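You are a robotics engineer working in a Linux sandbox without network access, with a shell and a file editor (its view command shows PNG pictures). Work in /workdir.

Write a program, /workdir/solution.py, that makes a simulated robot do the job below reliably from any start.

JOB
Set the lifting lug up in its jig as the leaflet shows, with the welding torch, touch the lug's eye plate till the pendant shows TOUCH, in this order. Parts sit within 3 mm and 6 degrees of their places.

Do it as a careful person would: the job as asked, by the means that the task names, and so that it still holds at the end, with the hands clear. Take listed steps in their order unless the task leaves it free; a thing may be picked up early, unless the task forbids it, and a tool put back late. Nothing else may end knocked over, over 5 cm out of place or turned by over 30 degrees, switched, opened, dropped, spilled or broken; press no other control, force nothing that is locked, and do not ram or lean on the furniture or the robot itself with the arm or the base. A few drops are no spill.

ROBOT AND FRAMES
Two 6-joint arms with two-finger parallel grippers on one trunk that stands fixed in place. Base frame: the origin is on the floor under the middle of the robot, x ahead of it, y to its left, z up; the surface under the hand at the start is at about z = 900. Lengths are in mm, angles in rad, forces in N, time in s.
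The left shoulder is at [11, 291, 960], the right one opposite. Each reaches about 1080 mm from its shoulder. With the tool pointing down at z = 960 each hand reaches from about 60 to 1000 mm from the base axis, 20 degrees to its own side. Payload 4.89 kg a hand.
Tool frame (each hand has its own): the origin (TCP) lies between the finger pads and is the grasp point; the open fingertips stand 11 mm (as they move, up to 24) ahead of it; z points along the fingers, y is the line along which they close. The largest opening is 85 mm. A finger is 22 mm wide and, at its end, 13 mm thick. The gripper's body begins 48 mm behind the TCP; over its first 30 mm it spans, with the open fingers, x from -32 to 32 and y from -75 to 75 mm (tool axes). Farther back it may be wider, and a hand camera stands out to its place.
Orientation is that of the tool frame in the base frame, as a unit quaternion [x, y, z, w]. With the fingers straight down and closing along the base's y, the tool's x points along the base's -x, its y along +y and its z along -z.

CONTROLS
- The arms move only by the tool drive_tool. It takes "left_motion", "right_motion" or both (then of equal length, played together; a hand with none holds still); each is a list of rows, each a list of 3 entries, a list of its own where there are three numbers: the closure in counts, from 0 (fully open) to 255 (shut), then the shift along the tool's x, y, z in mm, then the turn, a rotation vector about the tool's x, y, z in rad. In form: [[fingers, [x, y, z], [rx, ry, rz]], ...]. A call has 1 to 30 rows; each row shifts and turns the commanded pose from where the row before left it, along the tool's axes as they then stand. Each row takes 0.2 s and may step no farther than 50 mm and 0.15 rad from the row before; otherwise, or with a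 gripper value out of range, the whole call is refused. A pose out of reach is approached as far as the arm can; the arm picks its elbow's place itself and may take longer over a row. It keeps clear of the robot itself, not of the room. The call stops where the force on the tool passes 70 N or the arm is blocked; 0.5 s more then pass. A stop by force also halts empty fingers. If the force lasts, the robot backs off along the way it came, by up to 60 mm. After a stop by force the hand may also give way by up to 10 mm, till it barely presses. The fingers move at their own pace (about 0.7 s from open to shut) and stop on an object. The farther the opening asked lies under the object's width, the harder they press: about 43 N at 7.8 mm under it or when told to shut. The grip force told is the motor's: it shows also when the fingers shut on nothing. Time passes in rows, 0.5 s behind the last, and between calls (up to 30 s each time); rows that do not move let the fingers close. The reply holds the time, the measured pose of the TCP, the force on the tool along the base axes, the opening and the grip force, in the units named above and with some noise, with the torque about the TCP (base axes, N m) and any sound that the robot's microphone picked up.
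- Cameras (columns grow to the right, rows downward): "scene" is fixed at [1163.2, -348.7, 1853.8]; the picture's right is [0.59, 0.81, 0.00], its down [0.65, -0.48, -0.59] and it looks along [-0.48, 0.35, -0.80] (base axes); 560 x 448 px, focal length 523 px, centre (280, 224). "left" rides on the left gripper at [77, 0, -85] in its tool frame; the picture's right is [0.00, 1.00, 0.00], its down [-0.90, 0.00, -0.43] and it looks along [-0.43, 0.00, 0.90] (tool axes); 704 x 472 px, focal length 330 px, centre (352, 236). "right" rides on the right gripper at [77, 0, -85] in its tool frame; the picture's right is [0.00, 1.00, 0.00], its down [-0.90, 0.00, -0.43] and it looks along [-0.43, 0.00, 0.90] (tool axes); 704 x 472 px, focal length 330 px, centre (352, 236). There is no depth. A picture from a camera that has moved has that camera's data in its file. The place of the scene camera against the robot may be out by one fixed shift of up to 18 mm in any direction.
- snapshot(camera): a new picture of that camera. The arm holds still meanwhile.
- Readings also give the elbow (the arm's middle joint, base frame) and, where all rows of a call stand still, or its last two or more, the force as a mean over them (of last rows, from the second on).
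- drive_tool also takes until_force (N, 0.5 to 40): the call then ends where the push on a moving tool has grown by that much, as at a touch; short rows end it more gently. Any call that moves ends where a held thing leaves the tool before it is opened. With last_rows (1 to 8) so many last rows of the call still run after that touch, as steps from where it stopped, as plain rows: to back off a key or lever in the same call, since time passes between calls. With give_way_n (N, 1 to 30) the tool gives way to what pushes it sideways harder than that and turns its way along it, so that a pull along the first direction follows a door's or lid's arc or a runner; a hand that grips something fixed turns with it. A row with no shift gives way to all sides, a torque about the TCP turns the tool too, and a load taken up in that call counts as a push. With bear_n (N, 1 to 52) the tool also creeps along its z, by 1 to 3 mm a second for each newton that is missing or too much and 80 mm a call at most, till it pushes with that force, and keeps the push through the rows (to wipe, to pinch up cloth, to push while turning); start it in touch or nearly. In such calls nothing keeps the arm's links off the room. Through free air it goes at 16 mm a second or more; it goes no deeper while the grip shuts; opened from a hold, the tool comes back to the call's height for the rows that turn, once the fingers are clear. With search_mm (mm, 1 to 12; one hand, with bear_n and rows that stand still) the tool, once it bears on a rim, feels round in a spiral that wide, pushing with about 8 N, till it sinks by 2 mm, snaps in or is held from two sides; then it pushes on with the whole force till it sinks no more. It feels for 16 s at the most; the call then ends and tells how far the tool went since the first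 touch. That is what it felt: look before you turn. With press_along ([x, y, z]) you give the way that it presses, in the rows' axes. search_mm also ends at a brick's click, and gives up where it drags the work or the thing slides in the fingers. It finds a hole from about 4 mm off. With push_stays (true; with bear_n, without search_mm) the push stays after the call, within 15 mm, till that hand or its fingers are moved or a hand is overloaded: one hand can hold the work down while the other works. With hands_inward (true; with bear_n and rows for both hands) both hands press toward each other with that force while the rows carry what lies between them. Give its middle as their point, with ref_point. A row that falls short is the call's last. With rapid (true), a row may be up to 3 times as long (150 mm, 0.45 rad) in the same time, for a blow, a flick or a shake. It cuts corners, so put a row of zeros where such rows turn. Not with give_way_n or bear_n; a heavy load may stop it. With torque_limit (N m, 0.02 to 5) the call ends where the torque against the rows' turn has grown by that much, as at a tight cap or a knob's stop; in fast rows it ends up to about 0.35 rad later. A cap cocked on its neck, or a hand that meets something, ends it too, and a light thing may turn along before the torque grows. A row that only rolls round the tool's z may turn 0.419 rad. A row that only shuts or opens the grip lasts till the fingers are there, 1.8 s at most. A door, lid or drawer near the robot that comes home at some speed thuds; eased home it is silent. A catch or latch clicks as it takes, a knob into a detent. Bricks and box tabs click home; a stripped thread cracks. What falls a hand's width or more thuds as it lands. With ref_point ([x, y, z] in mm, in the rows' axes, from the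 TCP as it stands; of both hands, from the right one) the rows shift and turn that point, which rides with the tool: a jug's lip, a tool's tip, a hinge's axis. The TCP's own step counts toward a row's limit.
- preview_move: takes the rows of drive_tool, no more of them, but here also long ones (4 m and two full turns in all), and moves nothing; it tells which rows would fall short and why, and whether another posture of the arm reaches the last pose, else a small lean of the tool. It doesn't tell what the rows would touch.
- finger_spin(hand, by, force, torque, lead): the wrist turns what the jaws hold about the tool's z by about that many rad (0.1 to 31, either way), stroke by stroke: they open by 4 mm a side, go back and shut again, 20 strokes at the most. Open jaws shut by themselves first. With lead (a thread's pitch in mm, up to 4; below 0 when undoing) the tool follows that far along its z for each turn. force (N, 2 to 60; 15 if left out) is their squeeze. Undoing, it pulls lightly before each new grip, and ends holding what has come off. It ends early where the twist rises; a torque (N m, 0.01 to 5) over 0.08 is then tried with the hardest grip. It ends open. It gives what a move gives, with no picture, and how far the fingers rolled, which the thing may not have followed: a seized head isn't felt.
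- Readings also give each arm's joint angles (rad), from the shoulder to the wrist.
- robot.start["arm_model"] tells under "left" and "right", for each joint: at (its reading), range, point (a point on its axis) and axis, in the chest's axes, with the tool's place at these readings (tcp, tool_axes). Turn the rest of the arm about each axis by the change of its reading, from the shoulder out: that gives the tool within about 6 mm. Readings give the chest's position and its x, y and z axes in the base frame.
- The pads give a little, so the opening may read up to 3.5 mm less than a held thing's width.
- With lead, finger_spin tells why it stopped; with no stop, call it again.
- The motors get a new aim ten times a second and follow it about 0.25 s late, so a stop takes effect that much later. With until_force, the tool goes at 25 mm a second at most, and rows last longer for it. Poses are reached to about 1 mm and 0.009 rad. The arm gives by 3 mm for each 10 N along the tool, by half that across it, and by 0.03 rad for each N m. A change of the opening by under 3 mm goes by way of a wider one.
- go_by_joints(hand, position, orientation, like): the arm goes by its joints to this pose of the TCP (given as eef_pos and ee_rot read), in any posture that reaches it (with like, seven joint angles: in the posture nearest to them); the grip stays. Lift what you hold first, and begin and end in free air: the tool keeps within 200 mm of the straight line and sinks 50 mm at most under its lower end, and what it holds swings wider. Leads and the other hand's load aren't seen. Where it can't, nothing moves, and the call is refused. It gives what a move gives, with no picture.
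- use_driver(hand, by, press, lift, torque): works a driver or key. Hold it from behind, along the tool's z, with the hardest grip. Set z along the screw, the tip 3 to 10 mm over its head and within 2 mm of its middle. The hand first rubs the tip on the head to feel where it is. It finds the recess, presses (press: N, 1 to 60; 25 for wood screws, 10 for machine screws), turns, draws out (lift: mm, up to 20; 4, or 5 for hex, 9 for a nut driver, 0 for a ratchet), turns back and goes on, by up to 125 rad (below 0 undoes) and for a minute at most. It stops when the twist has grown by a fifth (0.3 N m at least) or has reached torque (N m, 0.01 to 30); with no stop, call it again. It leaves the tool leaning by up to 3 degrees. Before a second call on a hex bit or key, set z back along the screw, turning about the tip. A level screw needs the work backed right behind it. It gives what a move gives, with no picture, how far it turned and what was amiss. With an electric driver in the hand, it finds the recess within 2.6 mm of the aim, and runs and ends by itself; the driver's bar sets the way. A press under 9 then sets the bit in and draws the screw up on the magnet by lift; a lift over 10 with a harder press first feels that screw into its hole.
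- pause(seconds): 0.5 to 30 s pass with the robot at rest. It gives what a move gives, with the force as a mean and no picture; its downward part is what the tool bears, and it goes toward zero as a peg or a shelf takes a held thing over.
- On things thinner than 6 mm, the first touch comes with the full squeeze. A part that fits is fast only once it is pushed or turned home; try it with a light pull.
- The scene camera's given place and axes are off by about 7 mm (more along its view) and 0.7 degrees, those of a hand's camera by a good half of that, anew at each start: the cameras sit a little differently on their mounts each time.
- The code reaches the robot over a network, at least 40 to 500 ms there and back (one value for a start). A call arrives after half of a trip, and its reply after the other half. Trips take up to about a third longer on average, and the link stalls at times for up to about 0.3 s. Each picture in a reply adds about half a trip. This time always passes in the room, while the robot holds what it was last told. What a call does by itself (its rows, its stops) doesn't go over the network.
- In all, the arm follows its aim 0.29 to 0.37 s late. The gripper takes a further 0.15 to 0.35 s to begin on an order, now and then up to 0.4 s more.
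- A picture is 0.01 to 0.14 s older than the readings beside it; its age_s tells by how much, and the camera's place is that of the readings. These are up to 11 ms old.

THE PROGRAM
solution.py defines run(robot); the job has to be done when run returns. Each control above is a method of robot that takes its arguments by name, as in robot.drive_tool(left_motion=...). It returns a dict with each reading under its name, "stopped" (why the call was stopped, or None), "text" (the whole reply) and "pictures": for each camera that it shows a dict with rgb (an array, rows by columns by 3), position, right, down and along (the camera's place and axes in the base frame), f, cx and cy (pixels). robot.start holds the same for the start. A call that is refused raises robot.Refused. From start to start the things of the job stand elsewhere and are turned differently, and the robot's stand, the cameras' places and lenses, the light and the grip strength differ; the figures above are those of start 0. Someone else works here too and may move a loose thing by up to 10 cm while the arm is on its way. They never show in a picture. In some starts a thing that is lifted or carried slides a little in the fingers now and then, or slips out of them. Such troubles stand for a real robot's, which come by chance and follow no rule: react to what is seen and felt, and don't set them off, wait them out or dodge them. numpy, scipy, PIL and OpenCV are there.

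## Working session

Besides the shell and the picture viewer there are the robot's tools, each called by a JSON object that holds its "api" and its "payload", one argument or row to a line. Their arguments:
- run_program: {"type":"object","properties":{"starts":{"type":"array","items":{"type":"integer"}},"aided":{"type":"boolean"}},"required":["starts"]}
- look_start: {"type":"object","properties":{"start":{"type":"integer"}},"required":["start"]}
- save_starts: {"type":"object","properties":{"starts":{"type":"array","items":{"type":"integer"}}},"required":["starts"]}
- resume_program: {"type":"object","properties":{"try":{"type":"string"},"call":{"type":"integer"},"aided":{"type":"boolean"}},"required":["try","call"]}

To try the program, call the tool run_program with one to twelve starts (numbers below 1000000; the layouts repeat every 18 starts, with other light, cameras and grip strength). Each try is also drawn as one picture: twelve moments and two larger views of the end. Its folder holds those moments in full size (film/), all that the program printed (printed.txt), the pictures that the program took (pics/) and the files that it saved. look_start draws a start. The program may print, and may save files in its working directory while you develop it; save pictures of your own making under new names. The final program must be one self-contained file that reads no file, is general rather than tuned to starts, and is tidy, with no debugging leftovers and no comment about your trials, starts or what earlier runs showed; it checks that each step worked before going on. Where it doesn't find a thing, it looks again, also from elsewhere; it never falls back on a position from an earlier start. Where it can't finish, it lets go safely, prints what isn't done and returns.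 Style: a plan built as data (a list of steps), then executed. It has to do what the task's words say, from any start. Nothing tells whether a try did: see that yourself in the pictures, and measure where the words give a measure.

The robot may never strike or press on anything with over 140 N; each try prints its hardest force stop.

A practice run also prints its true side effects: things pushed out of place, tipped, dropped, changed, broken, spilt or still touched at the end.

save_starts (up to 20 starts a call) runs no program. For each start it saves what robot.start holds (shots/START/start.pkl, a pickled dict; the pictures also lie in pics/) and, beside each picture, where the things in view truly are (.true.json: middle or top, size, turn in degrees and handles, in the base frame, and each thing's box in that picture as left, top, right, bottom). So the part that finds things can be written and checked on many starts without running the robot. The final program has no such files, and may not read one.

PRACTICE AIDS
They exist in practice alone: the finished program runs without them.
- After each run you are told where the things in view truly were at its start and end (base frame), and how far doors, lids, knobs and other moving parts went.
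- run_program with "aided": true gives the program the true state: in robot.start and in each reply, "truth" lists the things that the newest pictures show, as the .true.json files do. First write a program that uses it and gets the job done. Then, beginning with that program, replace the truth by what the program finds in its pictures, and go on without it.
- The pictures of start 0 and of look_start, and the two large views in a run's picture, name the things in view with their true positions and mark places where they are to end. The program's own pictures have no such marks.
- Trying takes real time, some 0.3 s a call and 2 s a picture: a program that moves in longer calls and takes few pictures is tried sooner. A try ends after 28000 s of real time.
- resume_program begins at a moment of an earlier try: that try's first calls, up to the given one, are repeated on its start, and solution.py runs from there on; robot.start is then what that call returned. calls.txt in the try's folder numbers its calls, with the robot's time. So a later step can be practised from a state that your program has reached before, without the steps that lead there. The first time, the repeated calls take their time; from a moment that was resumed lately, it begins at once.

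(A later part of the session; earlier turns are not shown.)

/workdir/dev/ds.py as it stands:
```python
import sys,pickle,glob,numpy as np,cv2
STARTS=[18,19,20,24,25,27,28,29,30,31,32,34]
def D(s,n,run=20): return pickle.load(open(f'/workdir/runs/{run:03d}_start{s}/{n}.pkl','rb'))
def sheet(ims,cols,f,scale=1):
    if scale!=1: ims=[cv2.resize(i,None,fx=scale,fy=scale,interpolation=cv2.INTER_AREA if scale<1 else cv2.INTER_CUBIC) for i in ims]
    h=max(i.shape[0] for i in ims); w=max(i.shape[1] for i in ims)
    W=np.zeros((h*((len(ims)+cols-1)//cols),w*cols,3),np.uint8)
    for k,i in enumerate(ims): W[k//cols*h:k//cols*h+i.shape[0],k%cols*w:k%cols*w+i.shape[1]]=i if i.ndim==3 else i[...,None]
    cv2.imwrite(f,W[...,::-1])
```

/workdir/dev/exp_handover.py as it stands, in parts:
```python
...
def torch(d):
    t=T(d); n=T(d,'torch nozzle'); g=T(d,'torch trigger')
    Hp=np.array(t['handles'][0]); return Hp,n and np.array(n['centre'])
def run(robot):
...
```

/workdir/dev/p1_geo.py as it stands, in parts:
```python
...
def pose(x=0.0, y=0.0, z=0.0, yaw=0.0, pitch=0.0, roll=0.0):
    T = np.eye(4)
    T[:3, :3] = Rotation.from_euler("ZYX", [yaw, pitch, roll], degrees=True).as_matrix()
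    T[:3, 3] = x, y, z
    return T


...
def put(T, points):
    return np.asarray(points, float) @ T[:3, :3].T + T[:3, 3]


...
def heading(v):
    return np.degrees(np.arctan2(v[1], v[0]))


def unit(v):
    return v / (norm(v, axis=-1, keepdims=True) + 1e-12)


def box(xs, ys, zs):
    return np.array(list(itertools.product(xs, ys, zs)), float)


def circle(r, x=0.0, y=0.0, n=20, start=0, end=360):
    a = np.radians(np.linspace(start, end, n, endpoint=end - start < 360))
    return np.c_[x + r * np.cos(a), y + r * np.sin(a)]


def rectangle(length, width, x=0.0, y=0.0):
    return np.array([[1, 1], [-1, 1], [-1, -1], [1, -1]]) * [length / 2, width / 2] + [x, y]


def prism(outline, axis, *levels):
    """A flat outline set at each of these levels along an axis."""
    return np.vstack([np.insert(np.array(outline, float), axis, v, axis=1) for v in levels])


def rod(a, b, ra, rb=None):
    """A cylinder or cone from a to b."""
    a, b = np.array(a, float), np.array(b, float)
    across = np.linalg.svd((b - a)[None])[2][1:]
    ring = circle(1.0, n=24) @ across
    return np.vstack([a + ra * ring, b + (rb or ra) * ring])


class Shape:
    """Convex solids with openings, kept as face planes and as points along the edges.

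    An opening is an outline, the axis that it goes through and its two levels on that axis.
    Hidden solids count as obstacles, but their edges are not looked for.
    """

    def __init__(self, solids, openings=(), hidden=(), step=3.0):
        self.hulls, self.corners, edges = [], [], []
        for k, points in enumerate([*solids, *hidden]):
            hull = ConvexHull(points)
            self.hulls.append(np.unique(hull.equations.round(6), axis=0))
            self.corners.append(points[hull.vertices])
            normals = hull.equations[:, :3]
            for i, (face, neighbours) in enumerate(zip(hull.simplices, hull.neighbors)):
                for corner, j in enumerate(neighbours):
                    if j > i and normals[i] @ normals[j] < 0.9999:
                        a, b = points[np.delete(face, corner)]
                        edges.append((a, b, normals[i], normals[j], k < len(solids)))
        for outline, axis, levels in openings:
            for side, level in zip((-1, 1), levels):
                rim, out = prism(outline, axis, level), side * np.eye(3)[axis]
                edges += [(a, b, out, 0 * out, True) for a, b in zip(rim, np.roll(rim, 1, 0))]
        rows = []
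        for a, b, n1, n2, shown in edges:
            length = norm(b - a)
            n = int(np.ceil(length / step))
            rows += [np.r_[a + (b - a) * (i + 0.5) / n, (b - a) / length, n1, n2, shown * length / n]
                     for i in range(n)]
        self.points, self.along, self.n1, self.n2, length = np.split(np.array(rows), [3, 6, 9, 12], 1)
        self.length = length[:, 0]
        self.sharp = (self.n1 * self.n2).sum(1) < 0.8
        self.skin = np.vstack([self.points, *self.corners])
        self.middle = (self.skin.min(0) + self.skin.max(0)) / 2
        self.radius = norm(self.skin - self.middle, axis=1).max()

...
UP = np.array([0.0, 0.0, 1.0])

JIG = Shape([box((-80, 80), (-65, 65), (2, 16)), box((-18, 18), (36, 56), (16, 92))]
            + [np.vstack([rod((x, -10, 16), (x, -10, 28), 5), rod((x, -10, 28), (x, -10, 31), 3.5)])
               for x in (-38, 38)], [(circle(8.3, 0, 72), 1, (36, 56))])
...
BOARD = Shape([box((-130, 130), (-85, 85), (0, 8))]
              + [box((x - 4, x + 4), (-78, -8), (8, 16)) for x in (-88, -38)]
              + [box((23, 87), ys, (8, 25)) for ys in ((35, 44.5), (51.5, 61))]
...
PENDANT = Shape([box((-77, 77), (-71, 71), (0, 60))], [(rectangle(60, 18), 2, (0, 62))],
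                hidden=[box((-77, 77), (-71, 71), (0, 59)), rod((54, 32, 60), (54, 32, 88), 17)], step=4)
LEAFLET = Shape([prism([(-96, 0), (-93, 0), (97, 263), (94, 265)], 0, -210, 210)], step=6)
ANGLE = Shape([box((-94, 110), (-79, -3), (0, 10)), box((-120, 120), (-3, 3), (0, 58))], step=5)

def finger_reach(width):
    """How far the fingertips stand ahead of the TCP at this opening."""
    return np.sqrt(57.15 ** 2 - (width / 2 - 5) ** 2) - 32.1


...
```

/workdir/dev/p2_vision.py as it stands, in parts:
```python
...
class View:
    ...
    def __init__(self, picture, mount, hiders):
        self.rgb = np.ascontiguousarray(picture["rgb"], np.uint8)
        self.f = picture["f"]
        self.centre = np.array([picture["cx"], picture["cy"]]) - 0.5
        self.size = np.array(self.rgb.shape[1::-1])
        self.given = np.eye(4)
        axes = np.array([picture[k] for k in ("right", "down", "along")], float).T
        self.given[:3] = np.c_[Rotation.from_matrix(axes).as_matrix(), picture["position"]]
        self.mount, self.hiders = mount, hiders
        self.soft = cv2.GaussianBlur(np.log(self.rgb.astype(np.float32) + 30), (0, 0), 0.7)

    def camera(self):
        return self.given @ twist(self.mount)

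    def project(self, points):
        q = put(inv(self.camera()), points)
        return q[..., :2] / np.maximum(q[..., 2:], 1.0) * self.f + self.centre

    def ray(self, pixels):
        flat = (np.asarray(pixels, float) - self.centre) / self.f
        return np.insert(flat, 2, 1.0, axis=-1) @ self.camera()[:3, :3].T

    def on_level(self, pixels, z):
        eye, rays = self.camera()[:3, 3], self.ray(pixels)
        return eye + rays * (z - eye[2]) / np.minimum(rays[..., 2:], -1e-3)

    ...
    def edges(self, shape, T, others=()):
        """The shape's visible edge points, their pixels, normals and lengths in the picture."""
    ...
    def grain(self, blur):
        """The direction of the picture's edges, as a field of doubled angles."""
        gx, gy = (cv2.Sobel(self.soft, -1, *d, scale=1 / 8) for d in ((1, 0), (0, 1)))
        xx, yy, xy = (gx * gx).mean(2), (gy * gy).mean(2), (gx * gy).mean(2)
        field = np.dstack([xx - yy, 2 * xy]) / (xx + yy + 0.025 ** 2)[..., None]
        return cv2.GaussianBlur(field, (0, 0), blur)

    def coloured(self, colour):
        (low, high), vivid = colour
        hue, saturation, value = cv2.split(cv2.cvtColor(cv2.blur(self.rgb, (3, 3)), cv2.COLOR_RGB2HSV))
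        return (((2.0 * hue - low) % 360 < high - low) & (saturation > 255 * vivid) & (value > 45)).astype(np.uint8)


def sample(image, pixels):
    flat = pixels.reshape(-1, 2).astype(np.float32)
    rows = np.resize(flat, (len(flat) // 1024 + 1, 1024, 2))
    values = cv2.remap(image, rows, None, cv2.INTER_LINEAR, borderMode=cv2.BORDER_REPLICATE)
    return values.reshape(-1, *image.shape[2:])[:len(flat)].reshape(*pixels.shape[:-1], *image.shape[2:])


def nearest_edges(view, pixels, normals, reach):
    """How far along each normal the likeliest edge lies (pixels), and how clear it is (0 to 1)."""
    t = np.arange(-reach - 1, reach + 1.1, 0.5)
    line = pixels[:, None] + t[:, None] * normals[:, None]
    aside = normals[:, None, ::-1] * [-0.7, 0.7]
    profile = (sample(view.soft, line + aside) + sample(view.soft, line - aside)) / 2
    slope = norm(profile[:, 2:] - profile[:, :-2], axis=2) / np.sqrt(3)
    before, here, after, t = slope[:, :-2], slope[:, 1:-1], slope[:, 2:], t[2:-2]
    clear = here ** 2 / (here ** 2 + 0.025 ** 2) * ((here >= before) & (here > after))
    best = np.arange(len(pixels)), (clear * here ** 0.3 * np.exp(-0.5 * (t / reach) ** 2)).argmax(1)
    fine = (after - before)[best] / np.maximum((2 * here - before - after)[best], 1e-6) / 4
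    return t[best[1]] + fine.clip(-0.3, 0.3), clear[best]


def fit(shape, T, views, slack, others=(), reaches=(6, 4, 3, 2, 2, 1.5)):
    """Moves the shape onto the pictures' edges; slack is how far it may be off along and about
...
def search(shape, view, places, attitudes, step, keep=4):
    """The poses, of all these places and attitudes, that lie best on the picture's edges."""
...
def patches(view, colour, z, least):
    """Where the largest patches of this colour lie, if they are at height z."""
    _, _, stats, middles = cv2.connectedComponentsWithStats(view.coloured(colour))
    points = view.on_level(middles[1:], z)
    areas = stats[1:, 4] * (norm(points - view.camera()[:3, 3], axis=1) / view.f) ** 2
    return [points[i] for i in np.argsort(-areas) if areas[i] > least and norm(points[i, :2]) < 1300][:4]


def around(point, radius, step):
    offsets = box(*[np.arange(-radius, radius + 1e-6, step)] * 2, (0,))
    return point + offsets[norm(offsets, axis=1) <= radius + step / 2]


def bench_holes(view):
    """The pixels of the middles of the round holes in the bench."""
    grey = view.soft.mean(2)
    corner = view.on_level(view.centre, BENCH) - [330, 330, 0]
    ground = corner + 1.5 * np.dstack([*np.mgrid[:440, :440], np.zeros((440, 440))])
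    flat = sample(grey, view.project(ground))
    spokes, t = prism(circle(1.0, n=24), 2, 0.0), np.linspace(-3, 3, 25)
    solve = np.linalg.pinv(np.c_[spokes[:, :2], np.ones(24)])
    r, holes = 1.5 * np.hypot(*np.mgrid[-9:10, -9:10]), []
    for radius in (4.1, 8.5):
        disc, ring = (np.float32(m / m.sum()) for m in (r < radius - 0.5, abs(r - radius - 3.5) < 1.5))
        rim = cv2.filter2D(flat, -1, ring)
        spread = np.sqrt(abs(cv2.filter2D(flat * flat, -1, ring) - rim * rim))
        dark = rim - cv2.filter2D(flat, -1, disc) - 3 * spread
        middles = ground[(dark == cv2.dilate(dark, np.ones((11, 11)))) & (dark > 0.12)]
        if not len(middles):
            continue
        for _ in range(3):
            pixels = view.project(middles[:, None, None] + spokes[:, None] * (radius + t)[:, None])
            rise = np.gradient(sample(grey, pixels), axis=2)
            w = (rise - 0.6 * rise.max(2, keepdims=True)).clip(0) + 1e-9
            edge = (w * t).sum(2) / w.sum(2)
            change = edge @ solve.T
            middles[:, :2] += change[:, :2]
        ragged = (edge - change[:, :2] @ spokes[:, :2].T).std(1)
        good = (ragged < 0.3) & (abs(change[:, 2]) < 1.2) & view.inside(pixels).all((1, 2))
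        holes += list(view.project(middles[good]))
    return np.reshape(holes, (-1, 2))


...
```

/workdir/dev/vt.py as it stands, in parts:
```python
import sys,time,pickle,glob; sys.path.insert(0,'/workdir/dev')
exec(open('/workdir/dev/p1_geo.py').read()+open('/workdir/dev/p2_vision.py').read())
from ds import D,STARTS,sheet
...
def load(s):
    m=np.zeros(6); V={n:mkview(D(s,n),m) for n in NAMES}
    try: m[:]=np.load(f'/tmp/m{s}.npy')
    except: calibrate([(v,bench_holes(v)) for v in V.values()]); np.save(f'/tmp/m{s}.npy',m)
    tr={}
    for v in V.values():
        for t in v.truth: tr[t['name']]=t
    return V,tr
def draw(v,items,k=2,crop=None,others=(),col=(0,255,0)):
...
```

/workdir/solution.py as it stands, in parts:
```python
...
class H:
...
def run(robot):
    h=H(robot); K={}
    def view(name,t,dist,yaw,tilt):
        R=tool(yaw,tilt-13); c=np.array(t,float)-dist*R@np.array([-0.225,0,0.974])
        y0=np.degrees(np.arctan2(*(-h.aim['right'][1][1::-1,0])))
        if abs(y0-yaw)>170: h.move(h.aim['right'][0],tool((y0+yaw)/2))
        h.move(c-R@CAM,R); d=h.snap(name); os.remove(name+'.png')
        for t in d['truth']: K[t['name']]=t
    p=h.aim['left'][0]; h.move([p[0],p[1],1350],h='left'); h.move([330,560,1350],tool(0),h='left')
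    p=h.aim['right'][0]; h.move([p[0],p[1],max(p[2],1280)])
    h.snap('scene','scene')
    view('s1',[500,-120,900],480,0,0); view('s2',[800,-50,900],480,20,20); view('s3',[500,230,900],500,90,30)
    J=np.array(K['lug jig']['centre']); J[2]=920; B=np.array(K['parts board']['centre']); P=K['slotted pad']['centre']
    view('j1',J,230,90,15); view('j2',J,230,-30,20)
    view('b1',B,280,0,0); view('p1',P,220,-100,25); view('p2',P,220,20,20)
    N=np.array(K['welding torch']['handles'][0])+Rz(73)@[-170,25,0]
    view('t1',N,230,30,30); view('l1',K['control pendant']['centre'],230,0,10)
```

View /tmp/a.png

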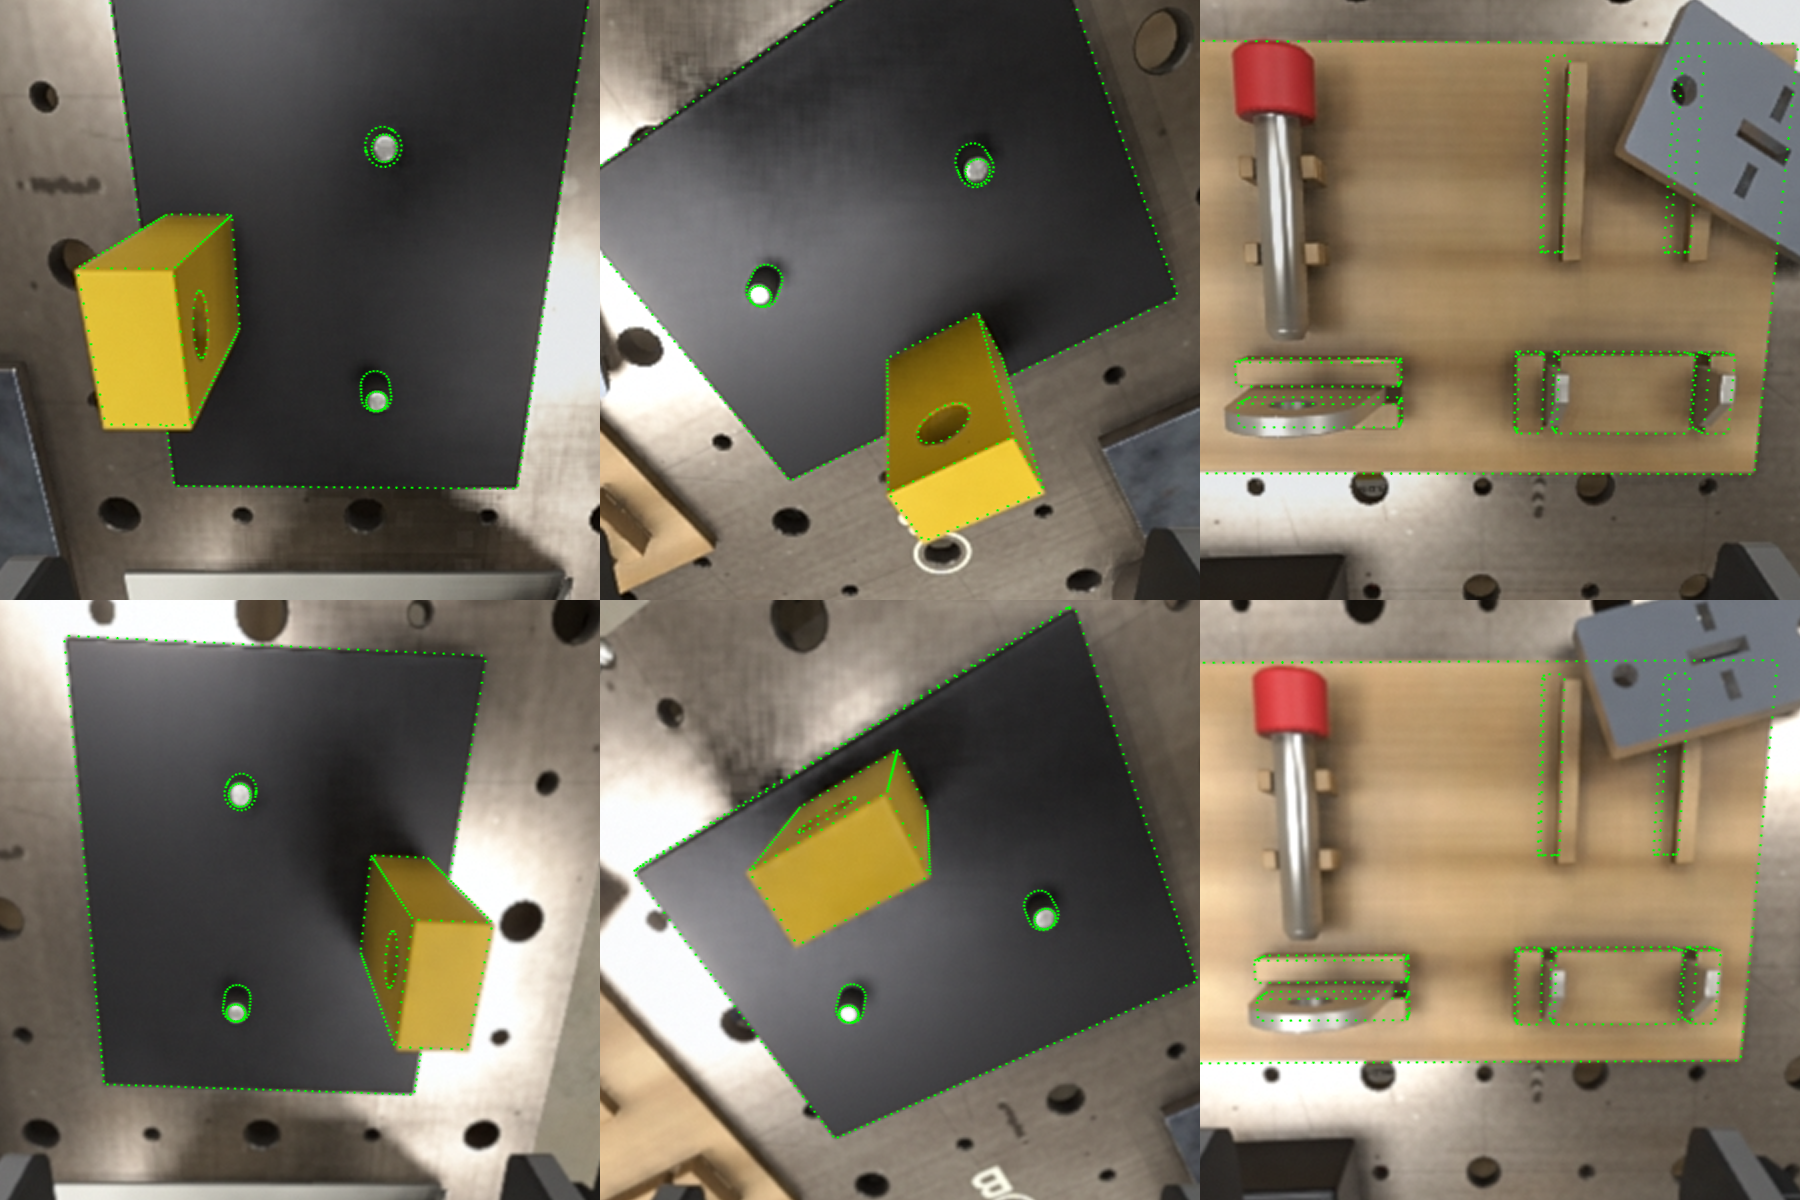

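```bash
cd /workdir; python3 - <<'E'
import re
s=open('dev/p2_vision.py').read()
s=s.replace("""        self.soft = cv2.GaussianBlur(np.log(self.rgb.astype(np.float32) + 30), (0, 0), 0.7)
""","""        self.soft = cv2.GaussianBlur(self.rgb.astype(np.float32) + 30, (0, 0), 0.7)
""")
s=s.replace("cv2.Sobel(self.soft, -1, *d, scale=1 / 8) for","cv2.Sobel(self.soft, -1, *d, scale=1 / 8) / self.soft for")
s=s.replace("""    slope = norm(profile[:, 2:] - profile[:, :-2], axis=2) / np.sqrt(3)
""","""    slope = norm(profile[:, 2:] - profile[:, :-2], axis=2) / norm(profile.mean(1), axis=1)[:, None]
""")
s=s.replace("""        hue, saturation, value = cv2.split(cv2.cvtColor(cv2.blur(self.rgb, (3, 3)), cv2.COLOR_RGB2HSV))
        return (((2.0 * hue - low) % 360 < high - low) & (saturation > 255 * vivid) & (value > 45)).astype(np.uint8)
""","""        rgb = self.soft - 29
        lit = rgb[abs(rgb.mean(2) - 140) < 80]
        cast = np.median(lit / lit.mean(1, keepdims=True), axis=0)
        hue, saturation, value = cv2.split(cv2.cvtColor(rgb / cast, cv2.COLOR_RGB2HSV))
        return np.uint8(((hue - low) % 360 < high - low) & (saturation > vivid) & (value > 45))
""")
s=s.replace("""    flat = sample(grey, view.project(ground))
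""","""    flat = np.log(sample(grey, view.project(ground)))
""")
open('dev/p2_vision.py','w').write(s)
s=open('dev/p1_geo.py').read()
s=s.replace("(-78, -8), (8, 16)) for x in (-88, -38)","(-76, -6), (8, 16)) for x in (-96, -46)")
open('dev/p1_geo.py','w').write(s)
E
rm /tmp/m??.npy; cat > /tmp/t.py <<'E'
exec(open('dev/vt.py').read())
ims=[]
for s in STARTS:
    V,tr=load(s); v=V['s1']; o=[]
    rgb=v.soft-29; lit=rgb[abs(rgb.mean(2)-140)<80]; cast=np.median(lit/lit.mean(1,keepdims=True),axis=0); hsv=cv2.cvtColor(rgb/cast,cv2.COLOR_RGB2HSV)
    J=pose(*tr['lug jig']['centre'][:2],900,tr['lug jig']['yaw']); B=pose(*tr['parts board']['centre'][:2],900,tr['parts board']['yaw']); 
    for P in (put(J,[0,46,92]),put(B,[0,50,8]),put(B,[110,0,8]),put(B,[65,-63,42]),np.array(tr['control pendant']['centre'])+[0,8,28],np.array(tr['torch nozzle']['centre'])+[0,0,8],np.array(tr['slotted pad']['centre'])+[12,12,4]):
        u=v.project(P).round().astype(int); o.append('%3d %.2f %3d'%tuple(hsv[min(u[1],471),u[0]]))
    print(s,cast,' | '.join(o))
    ims.append(np.dstack([v.coloured(((20,55),.15)),v.coloured(((42,70),.5)),v.coloured(((62,110),.45))])*255)
sheet(ims,4,'/tmp/a.png',.5)
E
python3 /tmp/t.py
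```

```text
18 [1.05 1.01 0.93]  50 0.67 169 |  34 0.16 181 |  38 0.21 199 | 354 0.60 201 |  74 0.84 118 |  28 0.68 122 | 217 0.27 195
19 [1.09 1.01 0.89]  53 0.67 224 |  34 0.17 209 |  43 0.13 225 | 351 0.50 224 |  73 0.87 126 |  28 0.69 135 | 219 0.27 172
20 [1.06 1.02 0.91]  53 0.66 228 |  37 0.16 212 |  40 0.16 226 | 350 0.47 232 | 215 0.22 114 |  28 0.67 138 | 220 0.27 209
24 [1.09 1.01 0.89]  51 0.69 191 |  34 0.21 167 |  39 0.14 192 | 353 0.55 183 |  73 0.87 114 |  24 0.37  40 | 219 0.27 158
25 [1.09 1.01 0.89]  50 0.64 181 |  34 0.15 182 |  41 0.18 197 | 353 0.56 202 |  74 0.86 112 |  28 0.70 121 | 329 0.02  37
27 [1.09 1.02 0.89]  50 0.75 197 |  31 0.17 176 |  37 0.16 193 | 352 0.53 197 |  74 0.86 116 |  28 0.69 132 | 219 0.28 158
28 [1.14 1.   0.86]  50 0.65 204 |  37 0.15 212 |  51 0.16 224 | 353 0.56 224 |  74 0.82 142 |  29 0.72 136 | 217 0.28 229
29 [1.11 1.02 0.86]  50 0.70 180 |  34 0.19 162 |  37 0.17 191 | 353 0.58 191 |  75 0.88 107 |  28 0.69 117 | 217 0.26 115
30 [1.14 1.   0.85]  51 0.66 203 |  33 0.16 190 |  44 0.13 210 | 351 0.52 210 |  74 0.85 127 |  28 0.69 138 | 219 0.28 222
31 [1.08 1.02 0.9 ]  51 0.66 223 |  37 0.25 158 |  37 0.19 201 | 353 0.59 210 |  74 0.76 139 | 215 0.18  86 | 219 0.28 149
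32 [1.05 1.01 0.93]  51 0.68 213 |  34 0.16 211 |  47 0.10 228 | 349 0.46 231 |  71 0.90 131 |  28 0.67 140 | 218 0.22 273
34 [1.09 1.   0.9 ]  50 0.62 198 |  35 0.15 179 |  38 0.21 198 | 353 0.60 206 |  74 0.85 115 |  28 0.69 125 | 216 0.28 133
```

View /tmp/a.png

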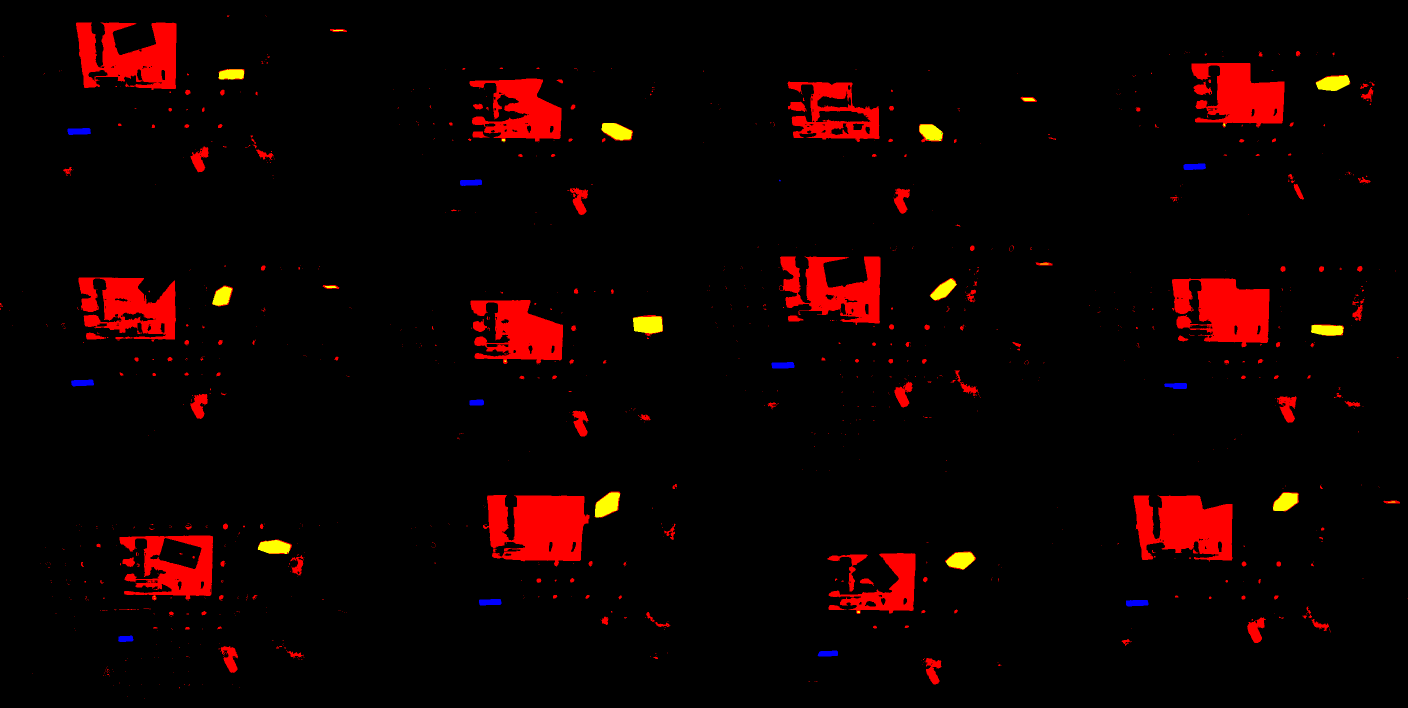

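```bash
cd /workdir; python3 - <<'E'
s=open('dev/p1_geo.py').read()
s=s.replace('''

def finger_reach''','''
# The torch lies along x from its handle, with the neck bent toward y.
WIRE_TIP = np.array([-233.0, 80.5, 0.0])
NOZZLE_AXIS = unit(np.array([-0.684, 0.73, 0.0]))
NECK = [rod((-88, 1.5, 0), (-103, 1.5, 0), 12), rod((-103, 1.5, 0), (-140, 1.5, 0), 8),
        rod((-140, 1.5, 0), (-157, 6, 0), 8), rod((-157, 6, 0), (-177, 21, 0), 8),
        rod((-177, 21, 0), (-190, 35, 0), 12)]
NOZZLE = [rod((-190, 35, 0), (-213, 59.5, 0), 11.5), rod((-213, 59.5, 0), (-227, 74.5, 0), 11.5, 8.2)]
HANDLE = [rod((-85, 0, 0), (70, 0, 0), 17)]
TRIGGER = [box((-75, -20), (15, 29), (-7, 7))]
TORCH = Shape(NECK + NOZZLE + HANDLE, hidden=TRIGGER + [rod((70, 0, 0), (135, 0, 0), 14)])


def finger_reach''')
open('dev/p1_geo.py','w').write(s)
E
cat > /tmp/t.py <<'E'
exec(open('dev/vt.py').read())
V,tr=load(18)
items=[(LEAFLET,pose(433,355,900,-89)),(ANGLE,pose(632,145,900,-90)),(PENDANT,pose(631,-375,900,-88)),(TORCH,pose(850,129,917,73))]
sheet([draw(V['s1'],items,1.25),draw(V['s3'],items,1.25),draw(V['j1'],items,1.25),draw(V['s2'],items,1.25),draw(V['t1'],items,2,(880,590)),draw(V['l1'],items,2,(880,590))],2,'/tmp/a.png')
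E
python3 /tmp/t.py
```

```text
(no output)
```

View /tmp/a.png

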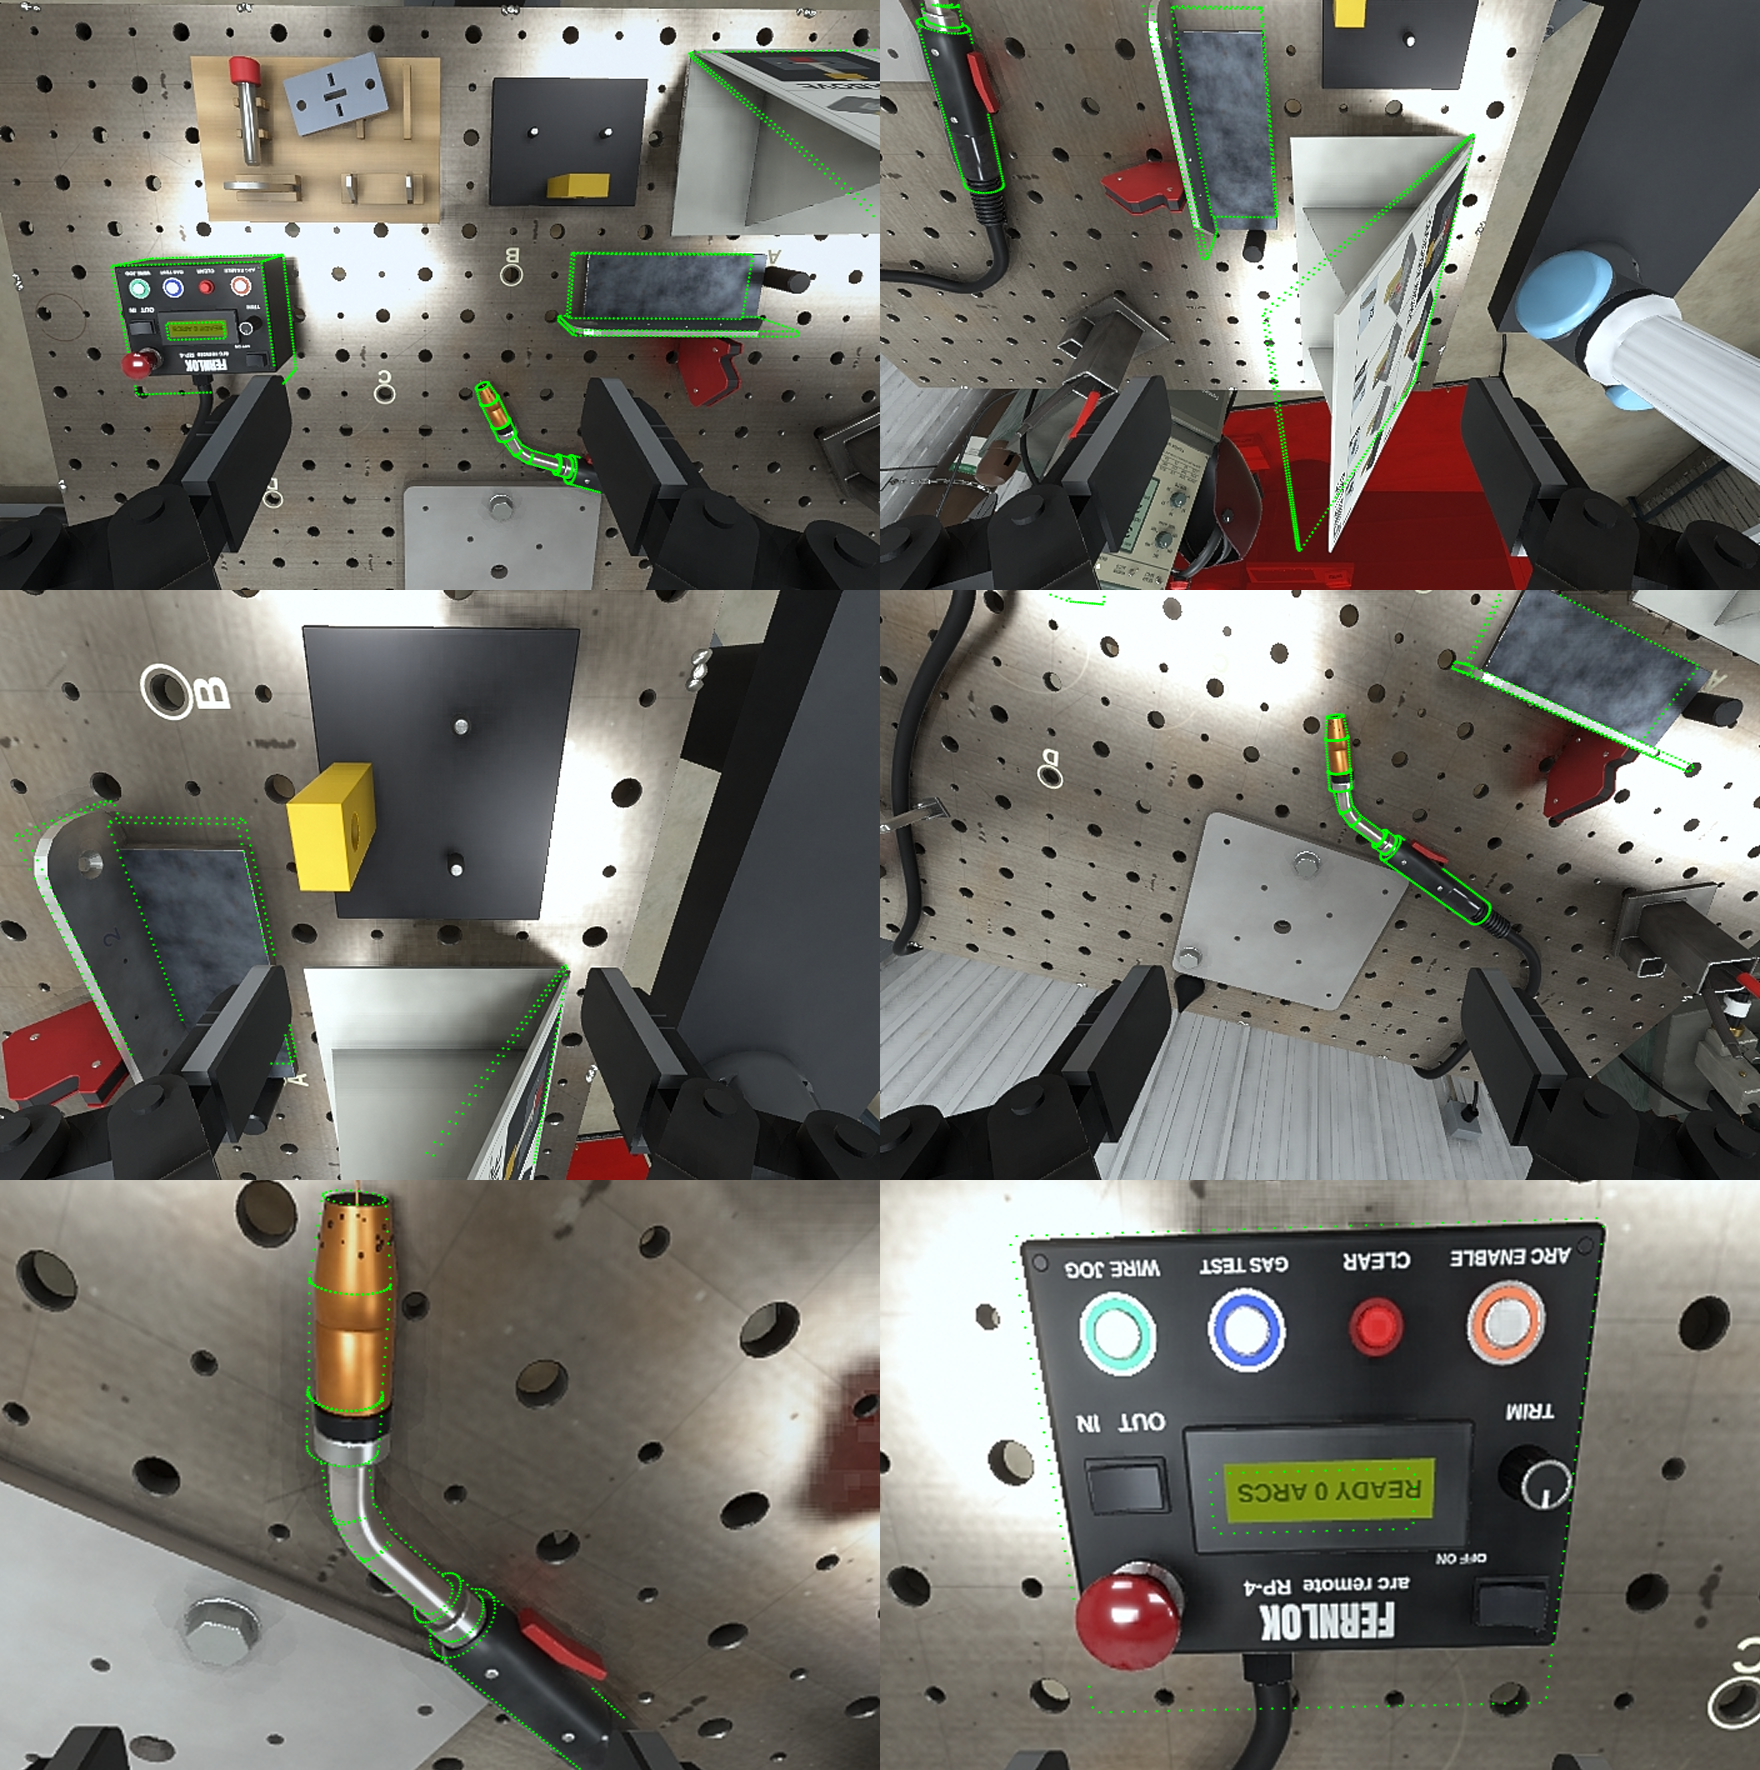

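```bash
cd /workdir; cat >> dev/vt.py <<'E'
def onplane(v,px,T,axis,level):
    e=put(inv(T),v.camera()[:3,3]); r=v.ray(px)@T[:3,:3]; return e+r*(level-e[axis])/r[axis]
def tune(make,x0,cases,reaches=(6,4,3,2,2,1.5),slack=None):
    x=np.array(x0,float); cases=[list(c) for c in cases]
    for reach in reaches:
        sh=make(x); A=[];b=[];W=[]
        ds=[make(x+0.01*e) for e in np.eye(len(x))]
        for c in cases:
            if slack is not None: c[0]=fit(sh,c[0],c[1],slack,reaches=(reach,))[0]
            T=c[0]
            for v in c[1]:
                P,px,n,l=v.edges(sh,T)
                if not len(P): continue
                off,cl=nearest_edges(v,px,n,reach); J=[]
                from scipy.spatial import cKDTree
                for d in ds:
                    dist,i=cKDTree(d.points).query(P); J.append(np.where(dist<.05,((v.project(put(T,d.points[i]))-px)*n).sum(1)/.01,0))
                A.append(np.array(J).T); b.append(off); W.append(cl*l)
        A,b,W=np.vstack(A),np.concatenate(b),np.concatenate(W); st=np.zeros(len(x))
        for sc in np.linspace(reach,reach/3,5):
            w=W/(1+((b-A@st)/sc)**2)**2; st=np.linalg.solve((A.T*w)@A+np.eye(len(x))*2,A.T@(w*b))
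        x+=st
    return x
OFF={0:(0,0),1:(150,100),2:(150,0),3:(100,100),4:(50,50),5:(150,50),6:(100,150),7:(50,0),8:(100,100),9:(100,100),12:(100,100),17:(100,100),10:(0,0),16:(0,0),11:(50,100),13:(0,150),14:(150,100),15:(0,100)}
E
cat > /tmp/t.py <<'E'
exec(open('dev/vt.py').read())
V,tr=load(18); L=pose(433,355,900,-89); s3=V['s3']
f=lambda x,y:np.array([x-880,y])/1.25
print('top near',onplane(s3,f(1334,309),L,0,210),'top far',onplane(s3,f(1331,551),L,0,-210),'base',onplane(s3,f(1292,138),L,2,3),onplane(s3,f(1474,135),L,2,3))
print('support foot',onplane(s3,f(1304,208),L,2,3),onplane(s3,f(1308,347),L,2,3),onplane(V['s1'],np.array([745,225])/1.25,L,2,3),onplane(V['s1'],np.array([762,110])/1.25,L,2,3))
print('support top',onplane(s3,f(1346,283),L,0,127))
data={s:load(s) for s in STARTS}
def cases(x,y,yaw,names,z=900): return [(pose(x+OFF[s%18][0],y+OFF[s%18][1],z,yaw),[data[s][0][n] for n in names.split()]) for s in STARTS if s not in(18,19,30)]
print('pendant',tune(lambda p:Shape([box(p[:2],p[2:4],(0,p[4]))],[(rectangle(p[5],p[6],p[7],p[8]),2,(0,p[9]))],step=4.1),[-77.5,77.5,-71,50,60,60,18,-6,-2,62],cases(631,-375,-88,'s1 l1 b1 p2')))
print('angle',tune(lambda p:Shape([box(p[:2],(p[2],-3),(0,p[3])),prism([*circle(29,p[4],29,7,-90,90),*circle(29,p[5],29,7,90,270)],1,-3,3)],step=5.1),[-110,94,-79,10,91,-91],cases(632,145,-90,'s1 s3 j1 j2')))
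cs=[(pose(*data[s][1]['parts board']['centre'][:2],900,-90),[data[s][0][n] for n in 'b1 p1 p2'.split()]) for s in STARTS]
print('board',tune(lambda p:Shape([box((-130, 130), (-85, 85), (0, p[0]))]
              + [box((x - p[1], x + p[1]), p[2:4], (8, p[4])) for x in p[5:7]]
              + [box(p[7:9], ys, (8, p[9])) for ys in (p[10:12], p[12:14])]
              + [box(xs, p[14:16], (8, p[16])) for xs in (p[17:19], p[19:21], p[21:23])],step=4.1),[8,4,-76,-6,16,-96,-46,23,87,25,35,44.5,51.5,61,32,64,22,-111,-101,-95,-41,-35,-25],cs,(3,2,2,1.5),(2,2,.5,.1,.1,1)))
cs=[(pose(*data[s][1]['lug jig']['centre'][:2],900,data[s][1]['lug jig']['yaw']),[data[s][0][n] for n in 'j1 j2'.split()]) for s in STARTS]
print('jig',tune(lambda p:Shape([box(p[:2], p[2:4], (2, p[4])), box((-p[5], p[5]), p[6:8], (16, p[8]))]
            + [np.vstack([rod((x, -10, 16), (x, -10, p[9]), 5), rod((x, -10, p[9]), (x, -10, p[10]), p[11])])
               for x in (-38, 38)], [(circle(8.3, 0, p[12]), 1, p[6:8])],step=3.1),[-80,80,-65,65,16,18,36,56,92,28,31,3.5,72],cs,(3,2,2,1.5,1.5),(2,2,.01,.01,.01,1)))
E
python3 /tmp/t.py
```

```text
top near [210.    55.34 261.1 ] top far [-210.     54.04  265.3 ] base [208.47  93.96   3.  ] [209.84 -95.33   3.  ]
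support foot [125.3   84.44   3.  ] [-125.55   87.27    3.  ] [126.21  85.25   3.  ] [126.05 -37.09   3.  ]
support top [127.    40.72 141.38]
pendant [-77.21  75.92 -70.42  49.64  59.9   59.95  17.15  -4.    -4.29  66.93]
angle [-110.75   94.58  -79.14    8.86   92.02  -93.06]
board [   7.76    3.55  -75.8    -4.68   15.45  -95.37  -45.33   23.08   86.38   26.12   33.92   43.73   51.78   61.4    32.16   63.43   21.82 -111.95 -101.61  -95.    -41.44
  -34.83  -24.41]
jig [-79.83  79.9  -64.88  64.82  15.1   18.02  35.95  55.96  92.42  18.77  29.45   3.17  72.88]
```

```bash
cd /workdir; python3 - <<'E'
s=open('dev/p1_geo.py').read()
a=s.index('JIG = Shape'); b=s.index('def finger_reach')
s=s[:a]+'''JIG = Shape([box((-80, 80), (-65, 65), (2, 15.3)), box((-18, 18), (36, 56), (15.3, 92.3))]
            + [np.vstack([rod((x, -10, 15.3), (x, -10, 25), 5), rod((x, -10, 25), (x, -10, 30), 3.3)])
               for x in (-38, 38)], [(circle(8.3, 0, 72.5), 1, (36, 56))])
PAD = Shape([box((-50, 50), (-28, 28), (-4, 4))],
            [(o, 2, (-4, 4)) for o in (circle(5.2, -38), circle(5.2, 38), rectangle(24.4, 6.6),
                                       rectangle(5.4, 12.4, 0, -15), rectangle(5.4, 12.4, 0, 15))])
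# The upright plates have their origin in the middle of the shoulder, the pin under its head.
EYE = Shape([prism([(-26, 0), (26, 0), *circle(22, 0, 48, 13, 0, 180)], 1, -3, 3),
             box((-12, 12), (-3, 3), (-7.6, 0))], [(circle(8.3, 0, 48), 1, (-3, 3))], step=2)
GUSSET = Shape([prism([(-11.5, 0), (11.5, 0), (11.5, 12), (-1.5, 30), (-11.5, 30)], 1, -2.5, 2.5),
                box((-6, 6), (-2.5, 2.5), (-7.6, 0))], step=1.5)
PIN = Shape([rod((-22, 0, 0), (0, 0, 0), 14),
             np.vstack([rod((0, 0, 0), (73, 0, 0), 8), rod((73, 0, 0), (78, 0, 0), 5)])])
BOARD = Shape([box((-130, 130), (-85, 85), (0, 8))]
              + [box((x - 4, x + 4), (-75, -5), (8, 16)) for x in (-95, -45)]
              + [box((23, 87), ys, (8, 26)) for ys in ((34, 44.3), (51.7, 62))]
              + [box(xs, (32, 64), (8, 22)) for xs in ((-111.5, -101.2), (-94.8, -41.2), (-34.8, -24.5))],
              hidden=[box((49, 81), (y - 4, y + 4), (8, 29)) for y in (-34, 2)], step=4)
PENDANT = Shape([box((-77, 77), (-60, 60), (0, 60))], [(rectangle(60, 17, -4, 6), 2, (0, 67))],
                hidden=[rod((54, 42, 60), (54, 42, 88), 17)], step=4)
LEAFLET = Shape([prism([(-96, 0), (-93, 0), (56, 263), (53, 265)], 0, -210, 210),
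                 box((-210, 210), (-93, 94), (0, 3))]
                + [prism([(-91, 3), (85, 3), (21, 202)], 0, x - 1.5, x + 1.5) for x in (-125, 125)], step=6)
ANGLE = Shape([box((-110, 94), (-79, -3), (0, 9.5)),
               prism([*circle(29, 91, 29, 7, -90, 90), *circle(29, -91, 29, 7, 90, 270)], 1, -3, 3)],
              hidden=[box((-46, -28), (3, 92), (0, 87)), rod((-125, -53, 0), (-125, -53, 43), 13)], step=5)

# The torch lies along x from its handle, with the neck bent toward y.
WIRE_TIP = np.array([-233.0, 80.5, 0.0])
NECK = [rod((-85, 1.5, 0), (-103, 1.5, 0), 12), rod((-103, 1.5, 0), (-140, 1.5, 0), 8),
        rod((-140, 1.5, 0), (-157, 6, 0), 8), rod((-157, 6, 0), (-177, 21, 0), 8)]
NOZZLE = [np.vstack([rod((-177, 21, 0), (-206, 52, 0), 11.5), rod((-206, 52, 0), (-227, 74.5, 0), 8.2)])]
HANDLE = [rod((-85, 0, 0), (70, 0, 0), 17)]
TRIGGER = [box((-75, -20), (15, 29), (-7, 7))]
TORCH = Shape(NOZZLE, rounded=NECK + HANDLE, hidden=TRIGGER + [rod((70, 0, 0), (135, 0, 0), 14)])


'''+s[b:]
s=s.replace('''    Hidden solids count as obstacles, but their edges are not looked for.
''','''    Of rounded solids only the flanks are looked for, of hidden ones nothing.
''')
s=s.replace("def __init__(self, solids, openings=(), hidden=(), step=3.0):","def __init__(self, solids, openings=(), rounded=(), hidden=(), step=3.0):")
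s=s.replace("enumerate([*solids, *hidden])","enumerate([*solids, *rounded, *hidden])")
s=s.replace("""                    if j > i and normals[i] @ normals[j] < 0.9999:
                        a, b = points[np.delete(face, corner)]
                        edges.append((a, b, normals[i], normals[j], k < len(solids)))
""","""                    bend = normals[i] @ normals[j]
                    if j > i and bend < 0.9999:
                        shown = k < len(solids) + (bend > 0.8) * len(rounded)
                        edges.append((*points[np.delete(face, corner)], normals[i], normals[j], shown))
""")
open('dev/p1_geo.py','w').write(s)
E
cat >> dev/p2_vision.py <<'E'


def turns(step, span=360, **lean):
    return [pose(yaw=yaw, **lean) for yaw in np.arange(0, span, step)]


# How to find a thing: the height of its origin, the attitudes and the spacing of the places that are
# tried, how far these may be off, the score that is asked, and a coloured mark that narrows the search.
Mark = namedtuple("Mark", "colour point area radius")
Kind = namedtuple("Kind", "shape height attitudes step slack good mark", defaults=[None])
FLAT = (6, 6, 0.3, 0.05, 0.05, 6)
KINDS = {
    "jig": Kind(JIG, 0, turns(5), 5, FLAT, 0.62, Mark(((42, 66), 0.45), (0, 46, 75), 300, 30)),
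    "board": Kind(BOARD, 0, turns(4), 6, FLAT, 0.5, Mark(((22, 55), 0.12), (0, 0, 8), 8000, 54)),
    "pendant": Kind(PENDANT, 0, turns(5), 5, FLAT, 0.55, Mark(((60, 100), 0.5), (-4, 6, 67), 200, 25)),
    "torch": Kind(TORCH, 17, turns(3), 4, (6, 6, 1, 3, 1, 6), 0.55, Mark(((15, 40), 0.5), (-208, 54, 6), 200, 20)),
    "leaflet": Kind(LEAFLET, 0, turns(4), 14, (12, 12, 0.3, 0.05, 0.05, 4), 0.45),
    "steel angle": Kind(ANGLE, 0, turns(5), 10, FLAT, 0.55),
    "pad": Kind(PAD, 16, turns(8, 180), 5, (6, 6, 8, 15, 15, 6), 0.6),
}


def find(kind, views, level, others=(), near=None):
    """The best pose of a thing in these pictures, and its score. It is searched for in the first."""
    view, lift = views[0], (level + kind.height) * UP
    if kind.mark:
        point = np.array(kind.mark.point, float)
        attitudes = [A @ pose(*-point) for A in kind.attitudes]
        places = [around(p, kind.mark.radius, kind.step)
                  for p in patches(view, kind.mark.colour, lift[2] + point[2], kind.mark.area)]
    else:
        attitudes = kind.attitudes
        middle, radius = near or (view.on_level(view.centre, level), 450)
        places = [around(middle * [1, 1, 0] + lift, radius, kind.step)]
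    guesses = [T for group in places for T in search(kind.shape, view, group, attitudes, kind.step)]
    reaches = (kind.step + 2, 5, 4, 3, 2, 2, 1.5)
    fits = [fit(kind.shape, T, views, kind.slack, others, reaches) for T in guesses]
    return sorted(fits, key=lambda f: -f[1])
E
cat > /tmp/t.py <<'E'
exec(open('dev/vt.py').read())
for name,tn,vs in (('jig','lug jig','s1 s3'),('board','parts board','s1'),('pendant','control pendant','s1'),('torch','welding torch','s2 s1'),('leaflet','leaflet','s3 s1'),('steel angle','upright steel tab','s1 s2 s3'),('pad','slotted pad','s1')):
  print(name)
  for s in STARTS:
    V,tr=load(s); t=time.time()
    r=find(KINDS[name],[V[n] for n in vs.split()],900)
    if not r: print('  ',s,'none'); continue
    T=r[0][0]; c=tr[tn].get('handles',[tr[tn]['centre']])[0]
    print('  ',s,np.array([a[1] for a in r][:4]),T[:3,3]-c,round((heading(T[:3,0])-tr[tn]['yaw']+180)%360-180,1),round(np.degrees(np.arccos(T[2,2])),1),tr[tn]['tilt'],round(time.time()-t,1))
E
python3 /tmp/t.py
```

```text
Still running in the background as job /tmp/bash_jobs.1000/e822a8bcf56d (pid 3069).
```

```bash
sleep 60; cat /tmp/bash_jobs.1000/e822a8bcf56d/stdout; ps aux | grep t.py | head -3
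```

```text
agent     3207  0.0  0.0   4320  2664 ?        S    09:12   0:00 grep t.py
```

```bash
kill -- -$(cat /tmp/bash_jobs.1000/e822a8bcf56d/pid); cd /workdir; cat > /tmp/p.py <<'E'
exec(open('dev/vt.py').read())
import cProfile,pstats
V,tr=load(18)
cProfile.run("r=find(KINDS['pad'],[V['s1']],900)",'/tmp/prof'); pstats.Stats('/tmp/prof').sort_stats('tottime').print_stats(8)
print([a[1] for a in r])
E
timeout 200 python3 /tmp/p.py | tail -18
```

```text
         531673 function calls in 14.012 seconds

   Ordered by: internal time
   List reduced from 168 to 8 due to restriction <8>

   ncalls  tottime  percall  cumtime  percall filename:lineno(function)
    38124    3.212    0.000    3.212    0.000 {method 'reduce' of 'numpy.ufunc' objects}
    12542    2.014    0.000    2.023    0.000 <string>:44(put)
     3937    1.999    0.001    4.361    0.001 <string>:253(project)
        1    1.753    1.753   13.787   13.787 <string>:350(search)
     1849    0.996    0.001    1.831    0.001 <string>:144(hides)
      911    0.908    0.001    0.908    0.001 {remap}
     1827    0.689    0.000    1.939    0.001 <string>:265(inside)
     6078    0.289    0.000    0.381    0.000 <string>:32(twist)


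[np.float64(0.8268568004965599), np.float64(0.5709105489638328), np.float64(0.5089692851544577), np.float64(0.45906567164234724)]
```

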